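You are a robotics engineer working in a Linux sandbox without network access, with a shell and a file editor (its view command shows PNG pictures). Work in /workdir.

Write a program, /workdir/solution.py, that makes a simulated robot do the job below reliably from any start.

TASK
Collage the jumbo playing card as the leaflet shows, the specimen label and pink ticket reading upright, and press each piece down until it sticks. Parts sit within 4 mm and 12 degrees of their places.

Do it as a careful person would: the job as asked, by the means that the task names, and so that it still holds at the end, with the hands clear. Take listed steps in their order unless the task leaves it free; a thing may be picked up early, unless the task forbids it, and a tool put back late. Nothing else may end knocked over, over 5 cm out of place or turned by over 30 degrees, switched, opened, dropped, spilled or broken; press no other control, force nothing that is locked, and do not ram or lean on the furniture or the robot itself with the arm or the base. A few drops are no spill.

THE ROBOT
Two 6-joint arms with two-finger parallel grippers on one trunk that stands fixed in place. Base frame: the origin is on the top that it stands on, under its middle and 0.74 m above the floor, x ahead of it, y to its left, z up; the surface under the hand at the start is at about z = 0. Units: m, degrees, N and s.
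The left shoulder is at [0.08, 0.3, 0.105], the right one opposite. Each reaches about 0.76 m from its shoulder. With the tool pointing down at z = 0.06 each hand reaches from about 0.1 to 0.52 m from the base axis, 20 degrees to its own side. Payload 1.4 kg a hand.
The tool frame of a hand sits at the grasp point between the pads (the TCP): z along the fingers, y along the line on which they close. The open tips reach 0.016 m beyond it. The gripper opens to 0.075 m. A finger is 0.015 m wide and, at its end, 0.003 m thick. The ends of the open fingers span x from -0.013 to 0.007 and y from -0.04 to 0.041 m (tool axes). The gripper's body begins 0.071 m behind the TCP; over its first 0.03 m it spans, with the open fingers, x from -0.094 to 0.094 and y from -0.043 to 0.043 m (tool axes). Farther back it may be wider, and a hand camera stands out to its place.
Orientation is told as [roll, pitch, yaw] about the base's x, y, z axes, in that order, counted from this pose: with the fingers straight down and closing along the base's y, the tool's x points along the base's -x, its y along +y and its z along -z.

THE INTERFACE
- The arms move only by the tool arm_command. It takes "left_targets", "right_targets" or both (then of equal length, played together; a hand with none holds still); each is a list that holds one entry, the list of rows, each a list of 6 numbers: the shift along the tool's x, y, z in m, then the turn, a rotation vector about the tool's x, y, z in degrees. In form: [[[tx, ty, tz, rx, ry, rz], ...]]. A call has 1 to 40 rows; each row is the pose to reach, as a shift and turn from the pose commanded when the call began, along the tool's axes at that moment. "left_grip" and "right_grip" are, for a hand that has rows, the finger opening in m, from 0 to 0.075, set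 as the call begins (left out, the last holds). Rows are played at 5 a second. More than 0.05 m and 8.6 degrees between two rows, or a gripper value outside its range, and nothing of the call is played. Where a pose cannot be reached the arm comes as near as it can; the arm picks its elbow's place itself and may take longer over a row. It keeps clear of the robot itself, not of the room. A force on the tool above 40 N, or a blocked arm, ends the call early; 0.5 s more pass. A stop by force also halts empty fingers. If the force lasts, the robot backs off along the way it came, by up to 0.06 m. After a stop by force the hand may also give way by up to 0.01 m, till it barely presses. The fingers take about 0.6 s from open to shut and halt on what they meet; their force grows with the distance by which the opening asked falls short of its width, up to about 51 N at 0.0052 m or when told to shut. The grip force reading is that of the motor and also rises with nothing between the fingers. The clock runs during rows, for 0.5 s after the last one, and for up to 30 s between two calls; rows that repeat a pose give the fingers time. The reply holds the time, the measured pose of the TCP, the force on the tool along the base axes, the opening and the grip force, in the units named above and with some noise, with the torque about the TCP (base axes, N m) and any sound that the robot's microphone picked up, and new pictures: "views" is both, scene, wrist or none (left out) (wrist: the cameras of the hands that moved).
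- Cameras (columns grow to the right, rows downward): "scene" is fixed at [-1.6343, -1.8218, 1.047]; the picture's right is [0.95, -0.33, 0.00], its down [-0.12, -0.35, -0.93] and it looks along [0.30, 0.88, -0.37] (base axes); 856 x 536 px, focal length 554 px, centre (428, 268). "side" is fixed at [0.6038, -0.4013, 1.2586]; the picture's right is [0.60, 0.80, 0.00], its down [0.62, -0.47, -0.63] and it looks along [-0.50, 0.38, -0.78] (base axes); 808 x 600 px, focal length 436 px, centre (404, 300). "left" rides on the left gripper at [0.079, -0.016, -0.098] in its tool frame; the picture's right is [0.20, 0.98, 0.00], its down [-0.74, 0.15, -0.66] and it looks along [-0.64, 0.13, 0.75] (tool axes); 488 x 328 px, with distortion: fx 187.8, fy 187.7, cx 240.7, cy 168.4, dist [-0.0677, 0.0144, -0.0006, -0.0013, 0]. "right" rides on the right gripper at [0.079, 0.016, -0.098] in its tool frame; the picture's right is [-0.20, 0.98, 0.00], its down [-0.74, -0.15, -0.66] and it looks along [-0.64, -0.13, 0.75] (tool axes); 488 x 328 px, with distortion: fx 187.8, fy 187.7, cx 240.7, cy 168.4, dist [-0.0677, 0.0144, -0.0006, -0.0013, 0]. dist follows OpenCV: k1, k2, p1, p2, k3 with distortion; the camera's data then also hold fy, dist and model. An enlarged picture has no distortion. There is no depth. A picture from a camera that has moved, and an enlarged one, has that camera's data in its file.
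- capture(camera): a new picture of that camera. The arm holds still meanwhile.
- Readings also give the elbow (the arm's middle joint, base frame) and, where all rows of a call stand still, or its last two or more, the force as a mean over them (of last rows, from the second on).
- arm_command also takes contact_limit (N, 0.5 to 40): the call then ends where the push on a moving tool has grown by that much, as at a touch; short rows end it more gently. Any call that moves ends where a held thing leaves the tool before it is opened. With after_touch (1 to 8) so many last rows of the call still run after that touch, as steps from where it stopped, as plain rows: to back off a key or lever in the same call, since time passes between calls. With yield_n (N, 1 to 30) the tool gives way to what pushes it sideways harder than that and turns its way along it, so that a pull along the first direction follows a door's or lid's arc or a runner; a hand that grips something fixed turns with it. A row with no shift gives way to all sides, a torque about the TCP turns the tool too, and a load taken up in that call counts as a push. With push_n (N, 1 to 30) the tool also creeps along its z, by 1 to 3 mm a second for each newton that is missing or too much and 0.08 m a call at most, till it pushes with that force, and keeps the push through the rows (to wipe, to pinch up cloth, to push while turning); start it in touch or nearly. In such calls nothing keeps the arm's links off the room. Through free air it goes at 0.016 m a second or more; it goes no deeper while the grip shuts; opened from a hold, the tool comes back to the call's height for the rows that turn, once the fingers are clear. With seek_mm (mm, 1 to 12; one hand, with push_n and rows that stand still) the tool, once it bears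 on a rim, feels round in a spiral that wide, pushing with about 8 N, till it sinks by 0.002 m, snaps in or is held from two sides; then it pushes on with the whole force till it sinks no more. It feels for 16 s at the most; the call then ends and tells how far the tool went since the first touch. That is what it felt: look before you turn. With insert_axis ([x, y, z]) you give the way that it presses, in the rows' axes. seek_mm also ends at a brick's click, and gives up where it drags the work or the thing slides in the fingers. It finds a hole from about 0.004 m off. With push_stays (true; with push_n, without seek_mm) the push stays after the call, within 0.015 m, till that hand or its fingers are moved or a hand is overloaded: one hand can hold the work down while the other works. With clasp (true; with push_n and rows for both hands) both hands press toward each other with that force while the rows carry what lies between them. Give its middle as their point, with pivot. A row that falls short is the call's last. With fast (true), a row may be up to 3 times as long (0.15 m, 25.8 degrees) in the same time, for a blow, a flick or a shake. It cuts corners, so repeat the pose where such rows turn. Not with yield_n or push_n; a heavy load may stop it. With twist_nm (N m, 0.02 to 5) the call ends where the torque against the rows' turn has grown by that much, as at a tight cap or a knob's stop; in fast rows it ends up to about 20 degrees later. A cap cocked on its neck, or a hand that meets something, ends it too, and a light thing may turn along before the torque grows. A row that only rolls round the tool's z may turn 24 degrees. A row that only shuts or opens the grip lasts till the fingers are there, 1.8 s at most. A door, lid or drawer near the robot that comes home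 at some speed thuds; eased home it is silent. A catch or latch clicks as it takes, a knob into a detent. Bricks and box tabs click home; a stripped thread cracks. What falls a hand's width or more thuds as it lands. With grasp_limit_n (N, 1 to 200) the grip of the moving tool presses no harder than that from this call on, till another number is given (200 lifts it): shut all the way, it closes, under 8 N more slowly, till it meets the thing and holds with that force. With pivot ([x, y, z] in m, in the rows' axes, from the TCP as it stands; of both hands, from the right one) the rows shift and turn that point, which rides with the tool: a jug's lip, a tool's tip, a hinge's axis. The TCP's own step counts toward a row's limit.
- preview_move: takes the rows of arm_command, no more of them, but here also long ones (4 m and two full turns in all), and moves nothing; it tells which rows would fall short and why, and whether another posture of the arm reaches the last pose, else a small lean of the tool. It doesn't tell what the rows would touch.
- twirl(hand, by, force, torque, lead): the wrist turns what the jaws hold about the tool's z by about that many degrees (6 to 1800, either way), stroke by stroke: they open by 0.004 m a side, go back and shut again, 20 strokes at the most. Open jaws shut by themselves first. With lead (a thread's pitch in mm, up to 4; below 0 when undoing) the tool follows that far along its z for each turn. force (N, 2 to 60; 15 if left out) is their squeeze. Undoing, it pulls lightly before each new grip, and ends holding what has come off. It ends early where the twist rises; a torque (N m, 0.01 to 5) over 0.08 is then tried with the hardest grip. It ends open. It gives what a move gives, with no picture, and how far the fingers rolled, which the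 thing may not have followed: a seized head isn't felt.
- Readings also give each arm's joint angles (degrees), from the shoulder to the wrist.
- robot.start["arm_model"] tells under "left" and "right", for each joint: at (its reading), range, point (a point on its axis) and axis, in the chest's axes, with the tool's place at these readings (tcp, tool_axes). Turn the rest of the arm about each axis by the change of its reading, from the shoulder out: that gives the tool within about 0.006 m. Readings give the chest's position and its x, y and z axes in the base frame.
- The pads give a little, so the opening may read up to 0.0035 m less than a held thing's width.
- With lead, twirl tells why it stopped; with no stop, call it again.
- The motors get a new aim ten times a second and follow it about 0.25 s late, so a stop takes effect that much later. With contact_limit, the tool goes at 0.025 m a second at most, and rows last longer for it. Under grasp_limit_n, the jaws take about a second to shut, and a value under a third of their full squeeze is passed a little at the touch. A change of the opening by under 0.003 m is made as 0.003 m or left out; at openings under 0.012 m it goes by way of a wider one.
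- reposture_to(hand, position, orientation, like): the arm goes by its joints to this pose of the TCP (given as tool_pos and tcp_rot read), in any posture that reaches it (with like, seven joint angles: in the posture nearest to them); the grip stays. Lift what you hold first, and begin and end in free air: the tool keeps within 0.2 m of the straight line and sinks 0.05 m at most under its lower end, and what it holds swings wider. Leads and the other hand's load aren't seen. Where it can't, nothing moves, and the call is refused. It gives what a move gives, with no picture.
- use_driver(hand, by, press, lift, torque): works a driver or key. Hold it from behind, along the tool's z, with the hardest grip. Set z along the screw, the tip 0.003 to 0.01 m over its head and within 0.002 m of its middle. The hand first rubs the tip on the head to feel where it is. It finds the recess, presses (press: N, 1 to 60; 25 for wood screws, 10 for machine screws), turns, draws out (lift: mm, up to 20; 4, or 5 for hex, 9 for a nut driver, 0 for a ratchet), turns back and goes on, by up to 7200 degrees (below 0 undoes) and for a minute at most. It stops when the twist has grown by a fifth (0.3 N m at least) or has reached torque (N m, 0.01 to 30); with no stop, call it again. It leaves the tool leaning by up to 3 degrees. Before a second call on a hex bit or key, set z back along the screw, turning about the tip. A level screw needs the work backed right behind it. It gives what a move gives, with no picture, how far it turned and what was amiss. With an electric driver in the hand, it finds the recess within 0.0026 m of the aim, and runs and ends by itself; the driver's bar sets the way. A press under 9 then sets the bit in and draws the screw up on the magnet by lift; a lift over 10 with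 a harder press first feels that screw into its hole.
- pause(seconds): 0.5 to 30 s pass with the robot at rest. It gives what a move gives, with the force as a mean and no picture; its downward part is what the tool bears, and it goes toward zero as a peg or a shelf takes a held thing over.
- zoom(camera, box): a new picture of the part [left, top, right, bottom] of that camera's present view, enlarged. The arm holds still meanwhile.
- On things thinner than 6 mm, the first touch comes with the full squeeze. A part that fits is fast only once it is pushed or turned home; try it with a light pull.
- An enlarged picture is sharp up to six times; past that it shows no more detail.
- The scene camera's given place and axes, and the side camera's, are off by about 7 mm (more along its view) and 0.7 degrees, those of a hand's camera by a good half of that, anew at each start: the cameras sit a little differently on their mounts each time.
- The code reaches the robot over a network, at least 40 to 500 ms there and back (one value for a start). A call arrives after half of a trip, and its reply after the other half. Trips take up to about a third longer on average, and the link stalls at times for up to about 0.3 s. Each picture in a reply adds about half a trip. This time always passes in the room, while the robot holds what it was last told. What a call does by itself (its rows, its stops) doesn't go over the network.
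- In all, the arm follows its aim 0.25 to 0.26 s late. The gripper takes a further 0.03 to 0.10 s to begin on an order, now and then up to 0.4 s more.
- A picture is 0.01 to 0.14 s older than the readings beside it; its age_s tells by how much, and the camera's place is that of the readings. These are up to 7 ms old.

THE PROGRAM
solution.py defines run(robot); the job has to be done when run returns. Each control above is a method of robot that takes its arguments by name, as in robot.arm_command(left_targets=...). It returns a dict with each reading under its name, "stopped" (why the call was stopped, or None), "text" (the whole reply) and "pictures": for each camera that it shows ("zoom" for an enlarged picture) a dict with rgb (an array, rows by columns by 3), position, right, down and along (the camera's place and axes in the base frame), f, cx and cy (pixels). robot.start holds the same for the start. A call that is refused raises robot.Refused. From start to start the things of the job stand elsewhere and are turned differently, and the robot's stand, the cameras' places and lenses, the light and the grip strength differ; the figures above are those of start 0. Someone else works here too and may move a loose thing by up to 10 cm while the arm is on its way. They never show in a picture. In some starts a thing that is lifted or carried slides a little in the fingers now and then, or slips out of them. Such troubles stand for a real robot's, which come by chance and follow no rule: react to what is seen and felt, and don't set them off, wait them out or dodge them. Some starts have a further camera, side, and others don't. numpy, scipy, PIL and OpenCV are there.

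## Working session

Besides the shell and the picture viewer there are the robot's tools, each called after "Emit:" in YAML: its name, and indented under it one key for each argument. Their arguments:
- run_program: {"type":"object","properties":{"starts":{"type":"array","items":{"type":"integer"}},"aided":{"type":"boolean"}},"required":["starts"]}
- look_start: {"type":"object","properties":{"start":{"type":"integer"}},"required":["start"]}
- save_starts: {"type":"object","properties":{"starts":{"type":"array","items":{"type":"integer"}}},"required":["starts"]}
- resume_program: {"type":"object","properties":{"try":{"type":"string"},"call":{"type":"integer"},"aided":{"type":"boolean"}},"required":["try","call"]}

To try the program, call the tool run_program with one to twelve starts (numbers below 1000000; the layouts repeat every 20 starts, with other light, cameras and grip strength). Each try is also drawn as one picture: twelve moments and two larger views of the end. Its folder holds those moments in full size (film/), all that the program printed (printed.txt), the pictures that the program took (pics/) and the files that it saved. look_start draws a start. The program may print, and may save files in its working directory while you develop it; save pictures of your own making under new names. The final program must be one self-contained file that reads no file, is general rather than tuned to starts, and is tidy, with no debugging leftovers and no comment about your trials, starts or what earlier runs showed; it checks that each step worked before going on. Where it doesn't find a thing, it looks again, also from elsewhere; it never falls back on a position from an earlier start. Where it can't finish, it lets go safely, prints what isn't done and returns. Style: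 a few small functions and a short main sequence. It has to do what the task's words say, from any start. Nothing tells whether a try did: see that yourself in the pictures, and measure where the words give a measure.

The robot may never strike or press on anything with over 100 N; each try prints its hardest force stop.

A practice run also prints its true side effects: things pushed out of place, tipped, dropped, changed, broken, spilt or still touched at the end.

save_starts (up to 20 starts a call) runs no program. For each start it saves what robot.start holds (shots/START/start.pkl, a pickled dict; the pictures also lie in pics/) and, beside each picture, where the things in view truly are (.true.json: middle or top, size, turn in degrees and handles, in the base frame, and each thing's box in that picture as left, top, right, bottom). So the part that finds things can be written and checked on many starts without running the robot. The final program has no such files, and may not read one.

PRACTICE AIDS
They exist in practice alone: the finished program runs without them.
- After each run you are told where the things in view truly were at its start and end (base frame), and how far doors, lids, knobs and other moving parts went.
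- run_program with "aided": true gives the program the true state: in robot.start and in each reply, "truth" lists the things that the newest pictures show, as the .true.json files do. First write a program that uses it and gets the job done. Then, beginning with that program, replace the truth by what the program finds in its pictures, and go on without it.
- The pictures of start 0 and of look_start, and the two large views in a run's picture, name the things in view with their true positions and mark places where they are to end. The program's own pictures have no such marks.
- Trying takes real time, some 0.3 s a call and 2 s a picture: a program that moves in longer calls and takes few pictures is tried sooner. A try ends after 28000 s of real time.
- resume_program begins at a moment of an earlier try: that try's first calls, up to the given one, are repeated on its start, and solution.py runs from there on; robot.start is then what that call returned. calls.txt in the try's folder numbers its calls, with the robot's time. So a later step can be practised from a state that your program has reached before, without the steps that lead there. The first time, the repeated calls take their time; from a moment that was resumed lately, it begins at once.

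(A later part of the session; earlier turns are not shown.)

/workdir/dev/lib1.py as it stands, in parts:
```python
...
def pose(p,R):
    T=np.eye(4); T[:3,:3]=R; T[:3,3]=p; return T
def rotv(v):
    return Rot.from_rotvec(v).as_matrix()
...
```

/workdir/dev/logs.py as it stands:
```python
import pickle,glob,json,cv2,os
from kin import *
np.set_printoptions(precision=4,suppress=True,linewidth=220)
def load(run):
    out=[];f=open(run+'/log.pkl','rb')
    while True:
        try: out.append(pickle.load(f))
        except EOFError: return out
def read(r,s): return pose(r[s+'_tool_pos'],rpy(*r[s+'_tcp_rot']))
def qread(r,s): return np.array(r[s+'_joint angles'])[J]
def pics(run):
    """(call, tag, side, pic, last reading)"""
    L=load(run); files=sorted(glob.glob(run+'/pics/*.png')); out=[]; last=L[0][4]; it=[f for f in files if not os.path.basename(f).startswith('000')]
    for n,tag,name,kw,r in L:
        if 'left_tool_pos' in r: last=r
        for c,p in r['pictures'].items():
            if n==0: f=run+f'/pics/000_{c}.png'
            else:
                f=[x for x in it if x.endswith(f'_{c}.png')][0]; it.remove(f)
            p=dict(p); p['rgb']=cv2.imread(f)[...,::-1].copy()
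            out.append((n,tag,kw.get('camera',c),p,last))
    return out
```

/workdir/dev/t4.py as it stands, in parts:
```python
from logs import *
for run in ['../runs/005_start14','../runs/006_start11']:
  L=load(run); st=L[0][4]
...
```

View /tmp/a0.png

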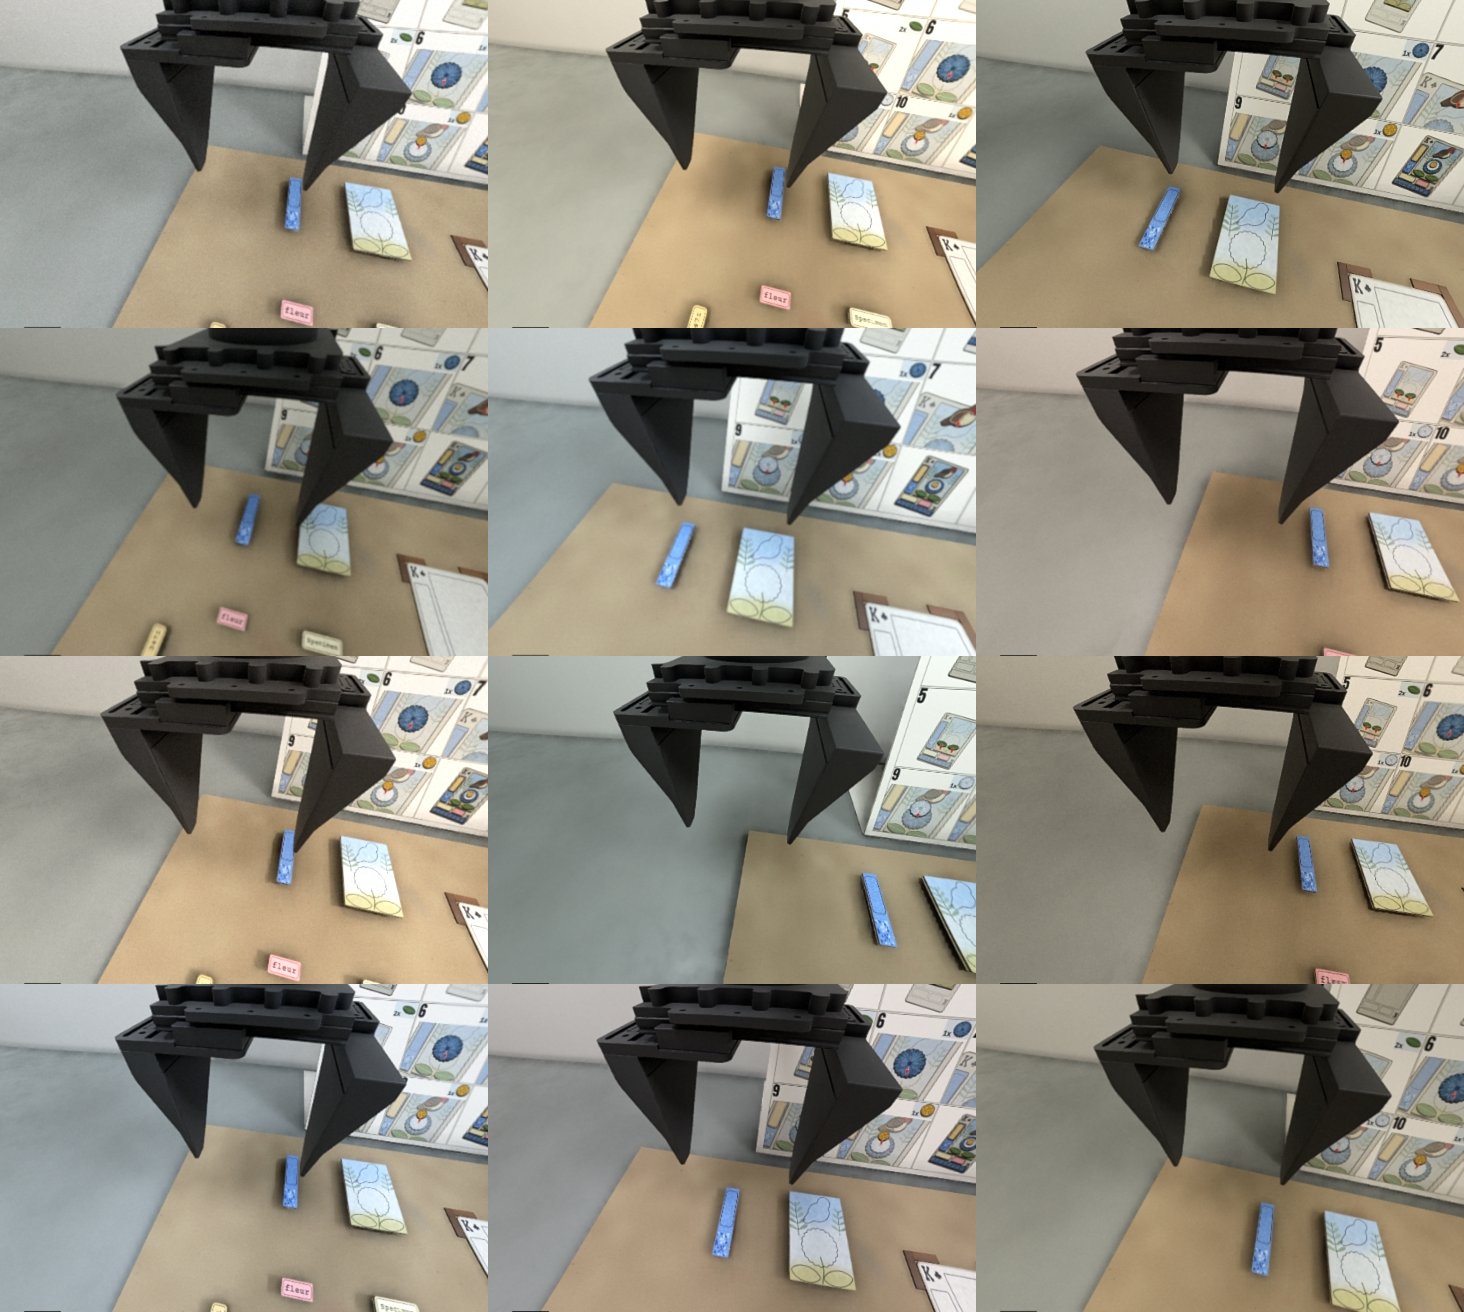

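```bash
cd /workdir/dev && cat > vis.py <<'E'
from logs import *
def campose(pic):
    R=np.c_[pic['right'],pic['down'],pic['along']]
    return pose(pic['position'],Rot.from_matrix(R).as_matrix())
def pix(pic,P):
    x=P[...,0]/np.maximum(P[...,2],1e-3); y=P[...,1]/np.maximum(P[...,2],1e-3)
    if 'dist' in pic:
        k1,k2,p1,p2,k3=pic['dist']; r2=np.minimum(x*x+y*y,4); g=1+k1*r2+k2*r2*r2
        x,y=x*g+2*p1*x*y+p2*(r2+2*x*x), y*g+p1*(r2+2*y*y)+2*p2*x*y
    return np.stack([pic['cx']+pic['f']*x+OFF,pic['cy']+pic.get('fy',pic['f'])*y+OFF],-1)
OFF=-0.5
def grid(w,h,res):
    W,H=int(round(w/res)),int(round(h/res))
    X,Y=np.meshgrid((np.arange(W)-(W-1)/2)*res,((H-1)/2-np.arange(H))*res)
    return np.stack([X,Y,0*X],-1)
def apply(T,P): return P@T[:3,:3].T+T[:3,3]
def rectify(pic,T,G,interp=cv2.INTER_LINEAR):
    """T: object in camera frame"""
    uv=pix(pic,apply(T,G)).astype(np.float32)
    res=G[0,1,0]-G[0,0,0]; s=pic['f']*res/T[2,3]
    im=pic['rgb'].astype(np.float32)
    if s>1.2: im=cv2.GaussianBlur(im,(0,0),0.4*s)
    h,w=im.shape[:2]
    ok=(uv[...,0]>0)&(uv[...,0]<w-1)&(uv[...,1]>0)&(uv[...,1]<h-1)
    return cv2.remap(im,uv,None,interp,borderMode=cv2.BORDER_REPLICATE),ok
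def Rz(d): return Rot.from_euler('z',d,degrees=True).as_matrix()
# name: board x, y, top z, yaw, w, h
OBJ={'card':(0,0,.012,-90,.085,.124),'sky':(0.07,0.14,.022,-90,.056,.084),'strip':(0.07,0.23,.022,-90,.015,.069),'lace':(-0.1,0.165,.022,-90,.08,.012),'spec':(-0.035,0.14,.022,-90,.034,.013),'pink':(-0.035,0.22,.022,-90,.026,.013),'num':(-0.075,0.28,.022,0,.038,.012),
 'finch':(0.085,-0.124,.022,-90,.031,.032),'corn':(0.085,-0.205,.022,-90,.033,.033),'leaf1':(-0.1,-0.195,.022,-90,.025,.012),'leaf2':(-0.1,-0.125,.022,-90,.025,.012),'wing':(-0.005,-0.125,.022,-70,.02,.012),'white':(-0.005,-0.195,.022,-90,.023,.023),'yellow':(-0.005,-0.26,.022,-90,.013,.013)}
def true_pose(n,B):
    x,y,z,yaw=OBJ[n][:4]; return pose([B[0]+x,B[1]+y,z],Rz(yaw))
inv=np.linalg.inv
E
cat > b1.py <<'E'
from vis import *
# first look: rectify with the read pose
P=pics('../runs/005_start14'); B=(0.365,0.02); out=[]
for n,t,c,p,r in P:
    if n==0 or 'dist' in p: continue
    if t=='card' and p['f']>400: continue
    w,h=OBJ[t][4:]
    S=max(w,h)+0.04
    im,ok=rectify(p,inv(campose(p))@true_pose(t,B),grid(S,S,S/360))
    im=im[...,::-1].astype(np.uint8).copy(); k=360/S
    cv2.rectangle(im,(int(180-w/2*k),int(180-h/2*k)),(int(180+w/2*k),int(180+h/2*k)),(0,0,255),1)
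    cv2.putText(im,'%s %d'%(t,n),(5,20),0,0.6,(0,0,255),1)
    out.append(im)
out+=[out[0]*0]*2
cv2.imwrite('/tmp/a0.png',np.vstack([np.hstack(out[i:i+4]) for i in range(0,16,4)]))
E
python3 b1.py
```

```text
(no output)
```

View /tmp/a0.png

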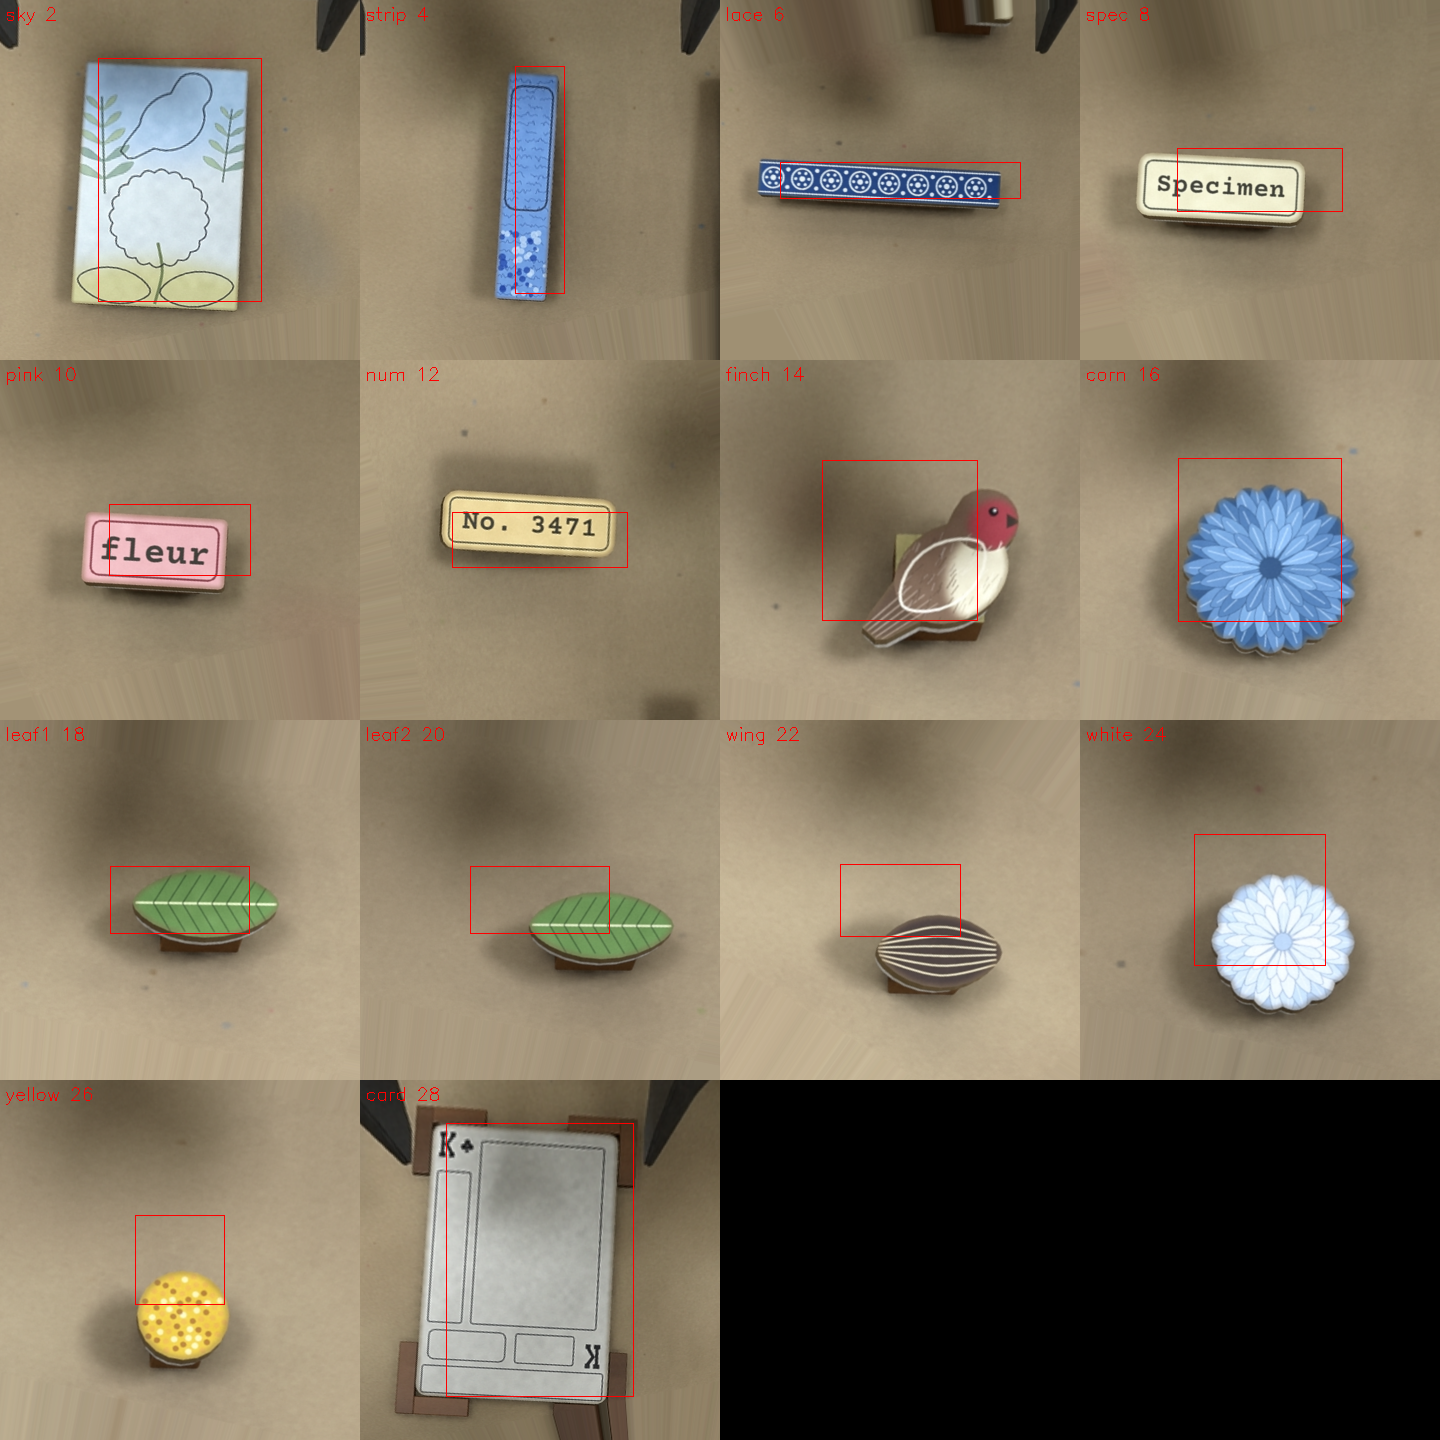

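```bash
cd /workdir/dev && cat >> vis.py <<'E'
def mblur(x,m,s):
    a=cv2.GaussianBlur(x*m[...,None],(0,0),s,borderType=cv2.BORDER_CONSTANT); b=cv2.GaussianBlur(m,(0,0),s,borderType=cv2.BORDER_CONSTANT)
    return a/(b[...,None]+1e-4)
def detail(im,m,s):
    x=np.sqrt(im+8)
    a=mblur(x,m,s); b=mblur(x,m,3.5*s)
    return (a-b)/(b+1e-3)
def normal_eq(pic,T,tpl,mask,G,s):
    im,ok=rectify(pic,T,G); m=(mask&ok).astype(np.float32)
    if m.sum()<30: return None
    res=G[0,1,0]-G[0,0,0]
    a=detail(im,m,s/res); b=detail(tpl,m,s/res)
    sel=cv2.erode(m,np.ones((3,3)),borderValue=0)>0
    if sel.sum()<30: return None
    a/=a[sel].std(); b/=b[sel].std(); c=(a+b)/2
    gx=np.gradient(c,axis=1)[sel]/res; gy=-np.gradient(c,axis=0)[sel]/res
    P=G[sel]; ray=P-inv(T)[:3,3]
    g=np.stack([gx,gy,-(gx*ray[:,:1]+gy*ray[:,1:2])/ray[:,2:]],-1)
    Jm=np.concatenate([g,np.cross(P[:,None],g)],-1).reshape(-1,6)
    r=(b-a)[sel]; w=np.repeat(1/(1+(r**2).mean(1)/0.5),3); r=r.ravel()
    k=(res/max(s,res))**2/3/12
    return k*(Jm.T*w)@Jm,k*(Jm.T*w)@r,(a*b)[sel].mean()
def skew(v): return np.cross(np.eye(3),v)
def adj(T):
    A=np.zeros((6,6)); A[:3,:3]=A[3:,3:]=T[:3,:3]; A[:3,3:]=skew(T[:3,3])@T[:3,:3]; return A
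def expm(d): return pose(d[:3],rotv(d[3:]))
def outline(n,step=200):
    w,h=OBJ[n][4:]; t=np.linspace(0,2*np.pi,step,endpoint=False)
    if n in('corn','white','yellow','leaf1','leaf2','wing'): return np.c_[w/2*np.cos(t),h/2*np.sin(t)]
    r={'card':.005,'spec':.0025,'num':.003,'pink':.001}.get(n,.0002)
    return np.c_[np.sign(np.cos(t+1e-9))*(w/2-r)+r*np.cos(t),np.sign(np.sin(t+1e-9))*(h/2-r)+r*np.sin(t)]
def fill(poly,G):
    res=G[0,1,0]-G[0,0,0]; m=np.zeros(G.shape[:2],np.uint8)
    cv2.fillPoly(m,[np.round(np.c_[poly[:,0]-G[0,0,0],G[0,0,1]-poly[:,1]]/res*16).astype(np.int32)],1,shift=4); return m>0
E
cat > b2.py <<'E'
from vis import *
HR=1/6000; PAD=0.004
C={'sky':[(87,62),(248,70),(238,310),(72,302)],'strip':[(150,73),(199,76),(185,301),(135,298)],'lace':[(40,159),(280,171),(279,207),(38,194)],
'spec':[(59,152),(225,161),(222,224),(56,215)],'pink':[(86,153),(228,160),(224,230),(82,222)],'num':[(84,129),(257,140),(253,196),(80,184)],
'finch':[(143,128),(299,129),(298,286),(142,285)],'corn':[(105,124),(277,124),(277,292),(105,292)],'leaf1':[(133,150),(278,150),(278,216),(133,216)],'leaf2':[(169,172),(313,172),(313,238),(169,238)],
'wing':[(156,195),(282,195),(282,267),(156,267)],'white':[(132,154),(275,154),(275,289),(132,289)],'yellow':[(137,192),(229,192),(229,279),(137,279)],'card':[(74,44),(260,54),(246,325),(56,316)]}
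TP={}
P=pics('../runs/005_start14'); B=(0.365,0.02)
for n,t,c,p,r in P:
    if n==0 or 'dist' in p or (t=='card' and p['f']>400): continue
    w,h=OBJ[t][4:]; S=max(w,h)+0.04
    src=np.float32([[-w/2,h/2],[w/2,h/2],[w/2,-h/2],[-w/2,-h/2]]); dst=np.float32([[(x-179.5)*S/360,(179.5-y)*S/360] for x,y in C[t]])
    H=cv2.getPerspectiveTransform(src*100,dst*100)
    G=grid(w+PAD,h+PAD,HR); G2=G.copy(); G2[...,:2]=cv2.perspectiveTransform(G[...,:2]*100,H)/100
    uv=pix(p,apply(inv(campose(p))@true_pose(t,B),G2)).astype(np.float32)
    TP[t]=cv2.remap(p['rgb'].astype(np.float32),uv,None,cv2.INTER_CUBIC).clip(0,255)
FIN=np.array([(143,272),(150,255),(165,228),(174,210),(180,190),(195,174),(218,166),(229,163),(236,142),(250,130),(268,128),(288,138),(298,158),(296,176),(286,190),(288,212),(282,236),(262,256),(235,264),(200,261),(178,272),(158,285)],float)
FIN=np.c_[(FIN[:,0]-220.5)/156*.031,(207-FIN[:,1])/157*.032]
pickle.dump((TP,FIN),open('tp0.pkl','wb'))
E
python3 b2.py; cat > b3.py <<'E'
from vis import *
import sys
HR=1/6000; PAD=0.004
TP,FIN=pickle.load(open(sys.argv[1],'rb'))
def outl(n): return FIN if n=='finch' else outline(n)
views=[]
for run,B in [('../runs/005_start14',(0.365,0.02)),('../runs/006_start11',(0.315,0.02))]:
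    for n,t,c,p,r in pics(run):
        if n==0 or t in('above','side'): continue
        if 'dist' in p: views.append(dict(B=B,pics=[(p,None)],side=c,r=r,run=run,n=n))
        else: views[-1]['pics'].append((p,t[:4] if t.startswith('card') else t))
def finger_free(p,T,G):
    im=p['rgb']; dark=(cv2.GaussianBlur(im,(0,0),1).max(2)<70).astype(np.uint8)
    k=max(3,int(p['f']/60)|1); dark=cv2.morphologyEx(dark,cv2.MORPH_OPEN,np.ones((k,k)))
    nl,lab=cv2.connectedComponents(dark); keep=np.isin(lab,[l for l in np.unique(lab[-1]) if l>0])
    keep=cv2.dilate(keep.astype(np.uint8),np.ones((3*k,3*k)))
    return cv2.remap(keep,pix(p,apply(T,G)).astype(np.float32),None,cv2.INTER_NEAREST)==0
def small(n,res):
    w,h=OBJ[n][4:]; G=grid(w+PAD,h+PAD,res)
    return cv2.resize(TP[n],G.shape[1::-1],interpolation=cv2.INTER_AREA),G
def fitview(v,first):
    if first:
        W=inv(campose(v['pics'][0][0]))   # world in camera
        p,t=v['pics'][1]; w,h=OBJ[t][4:]; res=0.0007
        tp,G=small(t,res); big=grid(w+PAD+60*res,h+PAD+60*res,res); T=W@true_pose(t,v['B'])
        im,_=rectify(v['pics'][0][0],T,big); sc=cv2.matchTemplate(im,tp,cv2.TM_CCOEFF_NORMED); _,mx,_,(i,j)=cv2.minMaxLoc(sc)
        d=np.array([(i-(sc.shape[1]-1)/2)*res,-(j-(sc.shape[0]-1)/2)*res,0]); W=T@pose(d,np.eye(3))@inv(true_pose(t,v['B']))
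        v['W']=W
    t0=v['pics'][1][1]; O=true_pose(t0,v['B'])
    for s,its in ([(0.002,6),(0.001,6),(0.0005,4)] if first else [])+[(0.0003,4)]:
      for it in range(its):
        H=np.diag([1/.005**2]*3+[1/.05**2]*3); g=np.zeros(6); sc={}
        for p,t in v['pics']:
            for n in (OBJ if t is None else [t]):
                T=v['W']@true_pose(n,v['B']); ss=max(s,0.9*T[2,3]/p['f'])
                if T[2,3]<0.05 or abs(T[0,3]/T[2,3])>1.3 or np.linalg.norm(T[:3,3])>(0.26 if s<0.0015 or t else 0.2): continue
                tp,G=small(n,max(ss*0.8,0.00025)); m=fill(outl(n),G)
                m=cv2.dilate(m.astype(np.uint8),np.ones((3,3)),iterations=2)>0 if ss>0.0006 else cv2.erode(m.astype(np.uint8),np.ones((3,3)))>0
                e=normal_eq(p,T,tp,m&finger_free(p,T,G),G,ss)
                if e is None: continue
                A=adj(inv(true_pose(n,v['B']))@O); H+=A.T@e[0]@A; g+=A.T@e[1]; sc[n+('' if t is None else '*')]=round(float(e[2]),2)
        d=np.linalg.solve(H,g); v['W']=v['W']@O@expm(d)@inv(O)
    E=campose(v['pics'][0][0])@v['W']
    print(v['side'],v['n'],'rot',np.round(Rot.from_matrix(E[:3,:3].T).as_rotvec(degrees=True),2),'pos',np.round((inv(v['W'])[:3,3]-v['pics'][0][0]['position'])*1e3,1),sc if first or '-v' in sys.argv else '')
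def extract():
    for n in OBJ:
        w,h=OBJ[n][4:]; G=grid(w+PAD,h+PAD,HR); acc=0; ws=0; ims=[]
        for v in views:
            for p,t in v['pics']:
                if t!=n: continue
                T=v['W']@true_pose(n,v['B']); im,ok=rectify(p,T,G,cv2.INTER_CUBIC); m=(ok&finger_free(p,T,G)).astype(np.float32)
                c=inv(T)[:3,3]; wt=(c[2]/np.linalg.norm(c))**6*p['f']**2
                ims.append((im.clip(0,255),m,wt))
        inside=fill(outl(n),G).astype(np.float32)
        ref=sum(mblur(im,m,25)*m[...,None] for im,m,wt in ims)/(sum(m for im,m,wt in ims)[...,None]+1e-6)
        for im,m,wt in ims:
            k=cv2.GaussianBlur(m,(0,0),4,borderType=cv2.BORDER_REPLICATE)*m*wt
            gain=mblur(ref,m,25)/(mblur(mblur(im,m,25),m,25)+1e-3)
            acc=acc+im*gain*k[...,None]; ws=ws+k
        TP[n]=(acc/(ws[...,None]+1e-6)).astype(np.float32)
if os.path.exists('views.pkl'):
    for v,W in zip(views,pickle.load(open('views.pkl','rb'))): v['W']=W
for it in range(int(sys.argv[3])):
    for v in views: fitview(v,'W' not in v)
    extract(); print()
pickle.dump([v['W'] for v in views],open('views.pkl','wb'))
pickle.dump((TP,FIN),open(sys.argv[2],'wb'))
E
rm -f views.pkl; time python3 b3.py tp0.pkl tp1.pkl 1
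```

```text
left 1 rot [-0.8  -2.94  2.76] pos [-5.4 -6.7 -3.7] {'card': 0.8, 'sky': 0.87, 'strip': 0.75, 'sky*': 0.98}
left 3 rot [ 0.14 -2.4   3.06] pos [-2.5 -6.6 -2.7] {'sky': 0.96, 'strip': 0.95, 'strip*': 0.99}
left 5 rot [ 0.23 -1.61  3.18] pos [ -1.  -10.8  -2.4] {'card': 0.26, 'lace': 0.5, 'spec': 0.92, 'pink': 0.95, 'num': 0.89, 'lace*': 0.96}
left 7 rot [-0.91 -2.81  2.98] pos [-3.  -9.1 -3.7] {'card': 0.93, 'sky': 0.94, 'lace': 0.79, 'spec': 0.98, 'pink': 0.91, 'num': 0.89, 'spec*': -0.07}
left 9 rot [-0.35 -2.85  3.23] pos [-3.3 -6.  -3.9] {'sky': 0.91, 'strip': 0.92, 'spec': 0.94, 'pink': 0.95, 'num': 0.8, 'pink*': 0.98}
left 11 rot [ 0.06 -1.85  3.12] pos [-1.4 -6.5 -1.3] {'strip': 0.79, 'lace': 0.85, 'spec': 0.91, 'pink': 0.94, 'num': 0.91, 'num*': 0.99}
right 13 rot [ 1.34 -5.16  1.42] pos [-5.7  2.2 -9.8] {'card': 0.89, 'finch': 0.93, 'corn': 0.91, 'white': 0.83, 'finch*': 0.93}
right 15 rot [ 1.7  -2.88  0.7 ] pos [ 0.7 -3.5 -8.5] {'finch': 0.86, 'corn': 0.93, 'corn*': 1.0}
right 17 rot [-0.99 -3.03  1.04] pos [ -6.8   4.2 -11.5] {'leaf1': 0.62, 'leaf2': 0.78, 'white': 0.96, 'leaf1*': 0.87}
right 19 rot [ 2.45 -1.79  0.79] pos [ 0.4  3.5 -3.9] {'card': 0.8, 'leaf1': 0.47, 'leaf2': 0.92, 'wing': 0.11, 'yellow': 0.05, 'leaf2*': 0.99}
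right 21 rot [ 2.16 -4.81  1.36] pos [-3.2  2.  -9.7] {'card': 0.92, 'finch': 0.87, 'corn': 0.71, 'wing': 0.78, 'white': 0.94, 'yellow': 0.64, 'wing*': 0.37}
right 23 rot [ 1.22 -5.54  0.93] pos [ -3.9  -0.5 -11.3] {'corn': 0.92, 'wing': 0.6, 'white': 0.91, 'yellow': 0.73, 'white*': 0.91}
right 25 rot [-0.93 -2.07  0.65] pos [ 4.2  1.7 -5.7] {'finch': -0.24, 'corn': 0.36, 'wing': 0.18, 'white': 0.91, 'yellow': 0.9, 'yellow*': 0.98}
left 27 rot [-0.38 -1.38  3.  ] pos [-2.3 -9.9 -1.5] {'card': 0.14, 'sky': 0.25, 'spec': 0.14, 'finch': 0.29, 'wing': 0.31, 'card*': 0.38}
left 1 rot [-0.81 -2.25  2.46] pos [-1.7  1.3  1.7] {'sky': 0.93, 'strip': 0.96, 'sky*': 0.97, 'strip*': 0.93}
left 6 rot [-0.47 -2.28  2.58] pos [-0.5  0.3  0.2] {'sky': 0.67, 'strip': 0.79, 'lace': -0.13, 'spec': 0.71, 'pink': 0.63, 'num': 0.59, 'spec*': 0.95, 'pink*': 0.75, 'num*': 0.94, 'lace*': 0.9}
left 11 rot [1.53 3.69 0.24] pos [-11.6  -3.8   8.3] {'card': 0.16, 'sky': 0.45, 'strip': 0.29, 'spec': 0.23, 'pink': -0.09, 'card*': 0.13, 'sky*': 0.05, 'spec*': 0.02}
left 15 rot [-0.34 -0.4   2.7 ] pos [ 2.8 -1.6  2.1] {'card': 0.95, 'sky': 0.76, 'spec': 0.76, 'finch': 0.79, 'wing': -0.24, 'card*': 0.93}
right 20 rot [ 1.8  -2.18  0.23] pos [ 2.9  0.2 -6.6] {'finch': 0.89, 'corn': 0.93, 'finch*': 0.96, 'corn*': 0.93}
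right 25 rot [ 1.91 -3.48  0.73] pos [ 0.4  0.9 -8.2] {'finch': -0.39, 'corn': 0.44, 'wing': -0.19, 'white': 0.58, 'yellow': 0.35, 'yellow*': 0.94, 'white*': 0.81, 'wing*': 0.85, 'corn*': 0.93}
right 30 rot [ 2.05 -2.66  0.47] pos [-0.3  3.5 -8. ] {'card': 0.85, 'finch': 0.82, 'leaf1': 0.71, 'leaf2': 0.87, 'wing': 0.75, 'white': 0.96, 'yellow': 0.81, 'leaf1*': 0.92, 'leaf2*': 0.79, 'wing*': 0.84, 'white*': 0.69}
right 35 rot [1.42 1.96 1.86] pos [-12.7   3.4  -3.6] {'card': 0.22, 'corn': 0.04, 'wing': -0.08, 'white': -0.19, 'card*': 0.15, 'wing*': 0.1}
right 39 rot [ 7.18 -5.23  1.27] pos [-10.3 -10.1  -7.2] {'card': 0.35, 'sky': 0.02, 'spec': 0.19, 'finch': 0.52, 'wing': 0.05, 'card*': 0.11}

real	0m28.289s
user	0m36.848s
sys	0m1.748s
```

```bash
cd /workdir/dev && python3 - <<'E'
s=open('b3.py').read()
s=s.replace("W=inv(campose(v['pics'][0][0]))   # world in camera","""C=campose(v['pics'][0][0]); C[:3,:3]=rotv(np.radians([-0.6,-2.3,2.8] if v['side']=='left' else [1.7,-3.6 if '14' in v['run'] else -2.6,0.7]))@C[:3,:3]
        C[2,3]+={'left14':-0.003,'left11':0.001,'right14':-0.009,'right11':-0.007}[v['side']+v['run'][-2:]]; W=inv(C)""")
s=s.replace("[(0.002,6),(0.001,6),(0.0005,4)]","[(0.0015,8),(0.0008,8),(0.0005,4)]")
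s=s.replace("    E=campose(v['pics'][0][0])@v['W']","    v['sc']=sc; E=campose(v['pics'][0][0])@v['W']")
s=s.replace("if t!=n: continue","if t!=n or v['sc'].get(n+'*',0)<0.5: continue")
s=s.replace("sc=cv2.matchTemplate(im,tp,cv2.TM_CCOEFF_NORMED)","sc=cv2.matchTemplate(cv2.GaussianBlur(im,(0,0),1),cv2.GaussianBlur(tp,(0,0),1),cv2.TM_CCOEFF_NORMED)")
open('b3.py','w').write(s)
E
rm -f views.pkl; time python3 b3.py tp0.pkl tp1.pkl 1
```

```text
left 1 rot [-0.79 -2.94  2.76] pos [-5.4 -6.7 -3.6] {'card': 0.8, 'sky': 0.87, 'strip': 0.74, 'sky*': 0.98}
left 3 rot [ 0.14 -2.4   3.06] pos [-2.5 -6.6 -2.7] {'sky': 0.96, 'strip': 0.95, 'strip*': 0.99}
left 5 rot [ 1.01 -2.11  3.52] pos [ -1.9 -13.1  -3.8] {'card': 0.11, 'lace': 0.51, 'spec': 0.92, 'pink': 0.93, 'num': 0.52, 'lace*': 0.97}
left 7 rot [-0.91 -2.81  2.98] pos [-3.  -9.1 -3.7] {'card': 0.93, 'sky': 0.94, 'lace': 0.79, 'spec': 0.98, 'pink': 0.91, 'num': 0.89, 'spec*': -0.07}
left 9 rot [-0.35 -2.85  3.23] pos [-3.3 -6.  -3.9] {'sky': 0.91, 'strip': 0.92, 'spec': 0.94, 'pink': 0.95, 'num': 0.8, 'pink*': 0.98}
left 11 rot [ 0.06 -1.85  3.12] pos [-1.4 -6.5 -1.3] {'strip': 0.79, 'lace': 0.85, 'spec': 0.91, 'pink': 0.94, 'num': 0.91, 'num*': 0.99}
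right 13 rot [ 1.34 -5.18  1.42] pos [-5.7  2.2 -9.9] {'card': 0.89, 'finch': 0.93, 'corn': 0.91, 'white': 0.83, 'finch*': 0.93}
right 15 rot [ 1.7  -2.88  0.7 ] pos [ 0.7 -3.5 -8.5] {'finch': 0.86, 'corn': 0.93, 'corn*': 1.0}
right 17 rot [-1.   -3.04  1.05] pos [ -6.8   4.2 -11.6] {'leaf1': 0.62, 'leaf2': 0.78, 'white': 0.96, 'leaf1*': 0.87}
right 19 rot [ 1.91 -4.9   1.24] pos [-6.8  4.2 -9.2] {'card': 0.94, 'leaf1': 0.81, 'leaf2': 0.92, 'wing': 0.64, 'leaf2*': 0.98}
right 21 rot [ 2.16 -4.81  1.36] pos [-3.2  2.  -9.7] {'card': 0.92, 'finch': 0.87, 'corn': 0.71, 'wing': 0.78, 'white': 0.93, 'yellow': 0.64, 'wing*': 0.37}
right 23 rot [ 1.22 -5.55  0.93] pos [ -3.9  -0.5 -11.3] {'corn': 0.92, 'wing': 0.6, 'white': 0.91, 'yellow': 0.73, 'white*': 0.91}
right 25 rot [-1.06 -4.39  0.57] pos [-1.5  2.  -7.7] {'finch': 0.13, 'corn': 0.74, 'wing': 0.17, 'white': 0.9, 'yellow': 0.91, 'yellow*': 0.99}
left 27 rot [-1.43 -1.57  2.92] pos [-2.9 -7.  -0.9] {'card': 0.17, 'sky': 0.15, 'spec': 0.04, 'finch': 0.82, 'wing': 0.68, 'card*': 0.33}
left 1 rot [-0.81 -2.25  2.46] pos [-1.7  1.3  1.7] {'sky': 0.93, 'strip': 0.96, 'sky*': 0.97, 'strip*': 0.93}
left 6 rot [-0.5  -2.19  2.59] pos [-0.3  0.4  0.3] {'sky': 0.69, 'strip': 0.8, 'lace': -0.14, 'spec': 0.71, 'pink': 0.64, 'num': 0.6, 'spec*': 0.96, 'pink*': 0.73, 'num*': 0.92, 'lace*': 0.89}
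left 11 rot [-0.63  0.98  2.51] pos [-9.8  1.5  4.3] {'card': 0.16, 'sky': 0.58, 'strip': 0.46, 'spec': -0.05, 'pink': 0.34, 'card*': 0.2, 'sky*': 0.04, 'spec*': -0.05}
left 15 rot [-0.34 -0.4   2.7 ] pos [ 2.8 -1.6  2.1] {'card': 0.95, 'sky': 0.76, 'spec': 0.76, 'finch': 0.79, 'wing': -0.24, 'card*': 0.93}
right 20 rot [ 1.8  -2.18  0.23] pos [ 2.9  0.2 -6.6] {'finch': 0.89, 'corn': 0.93, 'finch*': 0.96, 'corn*': 0.93}
right 25 rot [ 1.91 -3.49  0.73] pos [ 0.4  0.9 -8.2] {'finch': -0.39, 'corn': 0.44, 'wing': -0.19, 'white': 0.57, 'yellow': 0.35, 'yellow*': 0.94, 'white*': 0.81, 'wing*': 0.85, 'corn*': 0.93}
right 30 rot [ 2.05 -2.67  0.47] pos [-0.4  3.5 -8.1] {'card': 0.85, 'finch': 0.82, 'leaf1': 0.71, 'leaf2': 0.87, 'wing': 0.75, 'white': 0.96, 'yellow': 0.81, 'leaf1*': 0.92, 'leaf2*': 0.78, 'wing*': 0.84, 'white*': 0.69}
right 35 rot [ 4.49 -3.72  1.47] pos [-12.7   4.5 -20.6] {'card': 0.15, 'sky': 0.32, 'finch': -0.25, 'corn': 0.01, 'wing': 0.05, 'white': 0.15, 'card*': 0.03, 'finch*': -0.02, 'wing*': -0.06}
right 39 rot [ 2.52 -1.03  0.52] pos [ 1.3  3.5 -7. ] {'card': 0.64, 'sky': 0.74, 'spec': 0.37, 'finch': 0.54, 'wing': 0.62, 'card*': 0.89}

real	0m33.535s
user	0m44.197s
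sys	0m1.987s
```

```bash
cd /workdir/dev && cat > b4.py <<'E'
from vis import *
import sys
from scipy.optimize import least_squares
src=open('b3.py').read()
exec(src[src.index('HR='):src.index('def fitview')]); exec(src[src.index('def extract'):src.index("if os.path.exists")])
def fitone(p,n,T,rad=0.018):
    w,h=OBJ[n][4:]; res=max(0.0005,0.7*T[2,3]/p['f'])
    tp,G=small(n,res); k=int(rad/res); big=grid(G.shape[1]*res+2*k*res,G.shape[0]*res+2*k*res,res)
    best=(-1,T)
    for dz in(-0.006,0,0.006):
        T1=T@pose([0,0,dz],np.eye(3)); im,ok=rectify(p,T1,big)
        sc=cv2.matchTemplate(im,tp,cv2.TM_CCOEFF_NORMED); _,mx,_,(i,j)=cv2.minMaxLoc(sc)
        if mx>best[0]: best=(mx,T1@pose([(i-k)*res,-(j-k)*res,0],np.eye(3)))
    T=T0=best[1]; P=np.diag([1/.005**2]*3+[1/.03**2]*3)
    for s,its in [(0.001,5),(0.0005,5),(0.00025,6)]:
        ss=max(s,0.9*T[2,3]/p['f']); tp,G=small(n,max(ss*0.8,0.00025)); m=fill(outl(n),G)
        m=cv2.dilate(m.astype(np.uint8),np.ones((3,3)),iterations=2)>0 if ss>0.0006 else cv2.erode(m.astype(np.uint8),np.ones((3,3)))>0
        for it in range(its):
            mm=m&finger_free(p,T,G)&rectify(p,T,G)[1]
            e=normal_eq(p,T,tp,mm,G,ss)
            if e is None: return None
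            D=inv(T0)@T; d0=np.r_[D[:3,3],Rot.from_matrix(D[:3,:3]).as_rotvec()]
            T=T@expm(np.linalg.solve(e[0]+P,e[1]-P@d0))
    if mm.sum()<0.4*m.sum(): return None
    return T,e[2],G[mm]
Ws=pickle.load(open('views.pkl','rb')) if os.path.exists('views.pkl') else None
obs=[]
for vi,v in enumerate(views):
    C=campose(v['pics'][0][0]); C[:3,:3]=rotv(np.radians([-0.6,-2.3,2.8] if v['side']=='left' else [1.7,-4.2 if '14' in v['run'] else -2.6,0.7]))@C[:3,:3]
    C[2,3]+={'left14':-0.003,'left11':0.001,'right14':-0.009,'right11':-0.007}[v['side']+v['run'][-2:]]; v['W']=inv(C) if Ws is None else Ws[vi]; v['sc']={}
    for p,t in v['pics']:
        for n in (OBJ if t is None else [t]):
            T=v['W']@true_pose(n,v['B'])
            if T[2,3]<0.05 or abs(T[0,3]/T[2,3])>1.2 or abs(T[1,3]/T[2,3])>0.85 or np.linalg.norm(T[:3,3])>0.27: continue
            r=fitone(p,n,T,0.018 if Ws is None else 0.004)
            if r is None: continue
            v['sc'][n+('*' if t else '')]=round(float(r[1]),2)
            if r[1]<0.8: continue
            Q=r[2]; Q=Q[np.random.RandomState(0).choice(len(Q),12)]
            if t is None and n not in('card','sky'): Q=r[2].mean(0)[None]
            obs.append((vi,n,p,Q,pix(p,apply(r[0],Q))))
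    print(vi,v['sc'])
names=list(OBJ)
def warp(h,Q):
    X=Q[:,:2]/0.02; d=1+X@h[6:8]
    return np.c_[(X+X@h[:4].reshape(2,2)+h[4:6])/d[:,None]*0.02,Q[:,2]]
def res(x):
    V=x[:6*len(views)].reshape(-1,6); H=x[6*len(views):].reshape(-1,8); out=[]
    Wn=[expm(d)@v['W'] for d,v in zip(V,views)]
    for vi,n,p,Q,uv in obs:
        out.append((pix(p,apply(Wn[vi]@true_pose(n,views[vi]['B']),warp(H[names.index(n)],Q)))-uv).ravel()/0.3)
    for n,h in zip(names,H):
        out.append(h/np.array([.05]*4+[(0.002 if n=='finch' else 0.00005)/0.02]*2+[0.003 if n in('card','sky','lace','strip') else 0.001]*2))
    out.append(V.ravel()/0.02)
    return np.concatenate(out)
r=least_squares(res,np.zeros(6*len(views)+8*len(names)),loss='soft_l1',max_nfev=25,x_scale=0.01); x=r.x
print('rms',np.sqrt(np.mean(r.fun**2))*0.3)
for n,h in zip(names,x[6*len(views):].reshape(-1,8)): print(n,np.round(h[:4]*100,2),np.round(h[4:6]*20,2),np.round(h[6:]*100,2))
for d,v in zip(x[:6*len(views)].reshape(-1,6),views):
    v['W']=expm(d)@v['W']; E=campose(v['pics'][0][0])@v['W']
    print(v['side'],v['n'],'rot',np.round(Rot.from_matrix(E[:3,:3].T).as_rotvec(degrees=True),2),'pos',np.round((inv(v['W'])[:3,3]-v['pics'][0][0]['position'])*1e3,1),np.round(qread(v['r'],v['side'])))
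    for k in v['sc']:
        if v['sc'][k]<0.8: v['sc'][k]=0
extract()
pickle.dump([v['W'] for v in views],open('views.pkl','wb'))
pickle.dump((TP,FIN),open(sys.argv[2],'wb'))
E
rm -f views.pkl; time python3 b4.py tp0.pkl tp1.pkl
```

```text
0 {'sky': 0.98, 'strip': 0.93, 'sky*': 1.0}
1 {'sky': 0.96, 'strip': 0.98, 'strip*': 1.0}
2 {'card': 0.94, 'sky': 0.93, 'lace': 0.89, 'spec': 0.97, 'pink': 0.11, 'num': 0.94, 'lace*': 0.99}
3 {'card': 0.96, 'sky': 0.95, 'spec': 0.98, 'pink': 0.96, 'num': 0.92, 'spec*': 1.0}
4 {'sky': -0.02, 'strip': 0.92, 'spec': 0.97, 'pink': 0.98, 'num': 0.97, 'pink*': 1.0}
5 {'spec': 0.93, 'pink': 0.95, 'num': 0.98, 'num*': 0.99}
6 {'finch': 0.96, 'corn': 0.91, 'finch*': 1.0}
7 {'finch': 0.89, 'corn': 0.97, 'corn*': 1.0}
8 {'leaf1': 0.81, 'leaf2': 0.83, 'white': 0.96, 'yellow': 0.12, 'leaf1*': 1.0}
9 {'card': 0.94, 'leaf1': 0.85, 'leaf2': 0.93, 'wing': 0.71, 'white': -0.05, 'yellow': 0.86, 'leaf2*': 1.0}
10 {'card': 0.07, 'finch': 0.92, 'corn': 0.0, 'wing': 0.91, 'white': 0.98, 'yellow': 0.8, 'wing*': 1.0}
11 {'finch': 0.26, 'corn': 0.93, 'wing': 0.43, 'white': 0.98, 'yellow': 0.88, 'white*': 1.0}
12 {'finch': 0.82, 'corn': 0.1, 'wing': 0.76, 'white': 0.82, 'yellow': 0.94, 'yellow*': 0.99}
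13 {'card': 0.97, 'sky': 0.92, 'spec': 0.95, 'finch': 0.9, 'wing': 0.82, 'card*': 0.94}
14 {'sky': 0.97, 'strip': 0.96, 'sky*': 0.98, 'strip*': 0.98}
15 {'sky': -0.01, 'strip': 0.94, 'spec': 0.97, 'pink': 0.97, 'num': 0.97, 'spec*': 0.99, 'pink*': 0.99, 'num*': 0.98}
16 {'sky': 0.95, 'strip': 0.88, 'sky*': 0.98}
17 {'card': 0.96, 'sky': 0.92, 'spec': 0.95, 'finch': 0.83, 'wing': 0.75, 'card*': 0.96}
18 {'finch': 0.92, 'corn': 0.96, 'finch*': 0.99, 'corn*': 0.99}
19 {'corn': 0.9, 'wing': 0.45, 'white': 0.99, 'yellow': 0.9, 'yellow*': 0.99, 'white*': 0.99, 'wing*': 0.99, 'corn*': 0.98}
20 {'card': 0.93, 'finch': 0.87, 'corn': 0.89, 'leaf1': 0.8, 'leaf2': 0.97, 'wing': 0.82, 'white': 0.97, 'yellow': 0.81, 'leaf1*': 0.99, 'leaf2*': 1.0, 'wing*': 0.98, 'white*': 0.91}
21 {'card': 0.32, 'corn': 0.89, 'wing': 0.64, 'white': 0.81, 'card*': 0.98, 'wing*': 0.99}
22 {'card': 0.97, 'sky': 0.95, 'finch': 0.85, 'wing': 0.75, 'card*': 0.93}
rms 1.0981683491300118
card [-0.08  0.04 -0.03  0.03] [0. 0.] [-0.01 -0.12]
sky [-0.01  0.01  0.   -0.04] [-0.    0.01] [ 0.02 -0.05]
strip [-0.    0.    0.01 -0.  ] [-0. -0.] [-0.    0.01]
lace [-0.02 -0.01  0.   -0.  ] [-0.  0.] [ 0.02 -0.  ]
spec [-0.01  0.    0.   -0.  ] [-0.01  0.01] [ 0. -0.]
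pink [-0.01  0.    0.   -0.  ] [ 0. -0.] [-0. -0.]
num [-0.01 -0.01  0.   -0.  ] [-0.  0.] [ 0. -0.]
finch [-0.01 -0.   -0.01 -0.  ] [ 0. -0.] [0. 0.]
corn [ 0.01  0.   -0.01  0.01] [0. 0.] [0. 0.]
leaf1 [-0.01  0.    0.   -0.  ] [0.   0.01] [-0.  0.]
leaf2 [-0.    0.01 -0.   -0.  ] [ 0.01 -0.  ] [-0.  0.]
wing [-0.01  0.02 -0.    0.  ] [-0.01  0.  ] [0.01 0.  ]
white [ 0.02 -0.   -0.    0.01] [-0.    0.01] [-0.  0.]
yellow [-0.01  0.    0.   -0.  ] [-0.    0.01] [ 0. -0.]
left 1 rot [-0.66 -2.27  2.78] pos [-3.3 -7.  -3.9] [18. 47. 49. 84. 90. 17.]
left 3 rot [-0.63 -2.28  2.79] pos [-2.1 -4.3 -3. ] [ 6. 43. 59. 80. 90.  7.]
left 5 rot [-0.66 -2.27  2.77] pos [-2.5 -7.9 -3.9] [ 23.   8. 108.  65.  90.  22.]
left 7 rot [-0.69 -2.29  2.78] pos [-3.3 -8.8 -2.7] [23. 21. 91. 68. 90. 22.]
left 9 rot [-0.64 -2.28  2.79] pos [-2.1 -4.8 -3.2] [10. 18. 96. 67. 90. 11.]
left 11 rot [-0.64 -2.28  2.8 ] pos [-1.9 -4.1 -3.6] [  0.   8. 108.  65.  90.   1.]
right 13 rot [ 1.71 -4.18  0.71] pos [-2.3  2.  -9.6] [24. 50. 45. 83. 89. 24.]
right 15 rot [ 1.67 -4.18  0.69] pos [ -2.2  -3.5 -10.1] [14. 51. 44. 86. 90. 15.]
right 17 rot [ 1.69 -4.12  0.69] pos [ -9.   -1.9 -12.5] [ 25.   8. 109.  65.  90.  24.]
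right 19 rot [ 1.76 -4.17  0.73] pos [-4.7  5.1 -8.8] [ 36.  14. 100.  65.  90.  34.]
right 21 rot [ 1.72 -4.17  0.7 ] pos [ -3.6   2.1 -10.1] [28. 32. 74. 73. 90. 28.]
right 23 rot [ 1.69 -4.19  0.7 ] pos [-0.7 -1.3 -9.5] [19. 28. 82. 71. 90. 19.]
right 25 rot [ 1.66 -4.2   0.69] pos [-0.6 -5.  -8.1] [ 9. 24. 88. 69. 90. 10.]
left 27 rot [-0.69 -2.26  2.76] pos [-4.2 -8.7 -4.4] [37. 46. 52. 81. 90. 36.]
left 1 rot [-0.59 -2.29  2.74] pos [-1.7  0.4  1.4] [12. 33. 73. 75. 89. 12.]
left 6 rot [-0.59 -2.3   2.7 ] pos [-0.4  0.6  0.4] [ 14.   6. 110.  65.  90.  14.]
left 11 rot [-0.6  -2.28  2.81] pos [-2.1  0.7  0.5] [30. 34. 70. 74. 89. 29.]
left 15 rot [-0.62 -2.26  2.76] pos [-2.2 -0.9 -0.9] [40. 36. 68. 76. 90. 40.]
right 20 rot [ 1.72 -2.61  0.65] pos [ 1.6 -0.  -6.9] [21. 38. 64. 78. 89. 20.]
right 25 rot [ 1.71 -2.65  0.62] pos [ 2.7  1.2 -7.9] [18. 15. 99. 67. 89. 18.]
right 30 rot [ 1.78 -2.61  0.47] pos [-0.1  4.2 -8.1] [ 34.   8. 107.  65.  89.  34.]
right 35 rot [ 1.74 -2.6   0.65] pos [-1.4  2.8 -6.9] [35. 38. 65. 76. 89. 34.]
right 39 rot [ 1.76 -2.56  0.72] pos [-2.9  5.4 -8.8] [44. 45. 53. 81. 90. 44.]
real	0m55.971s
user	1m7.114s
sys	0m1.616s
```

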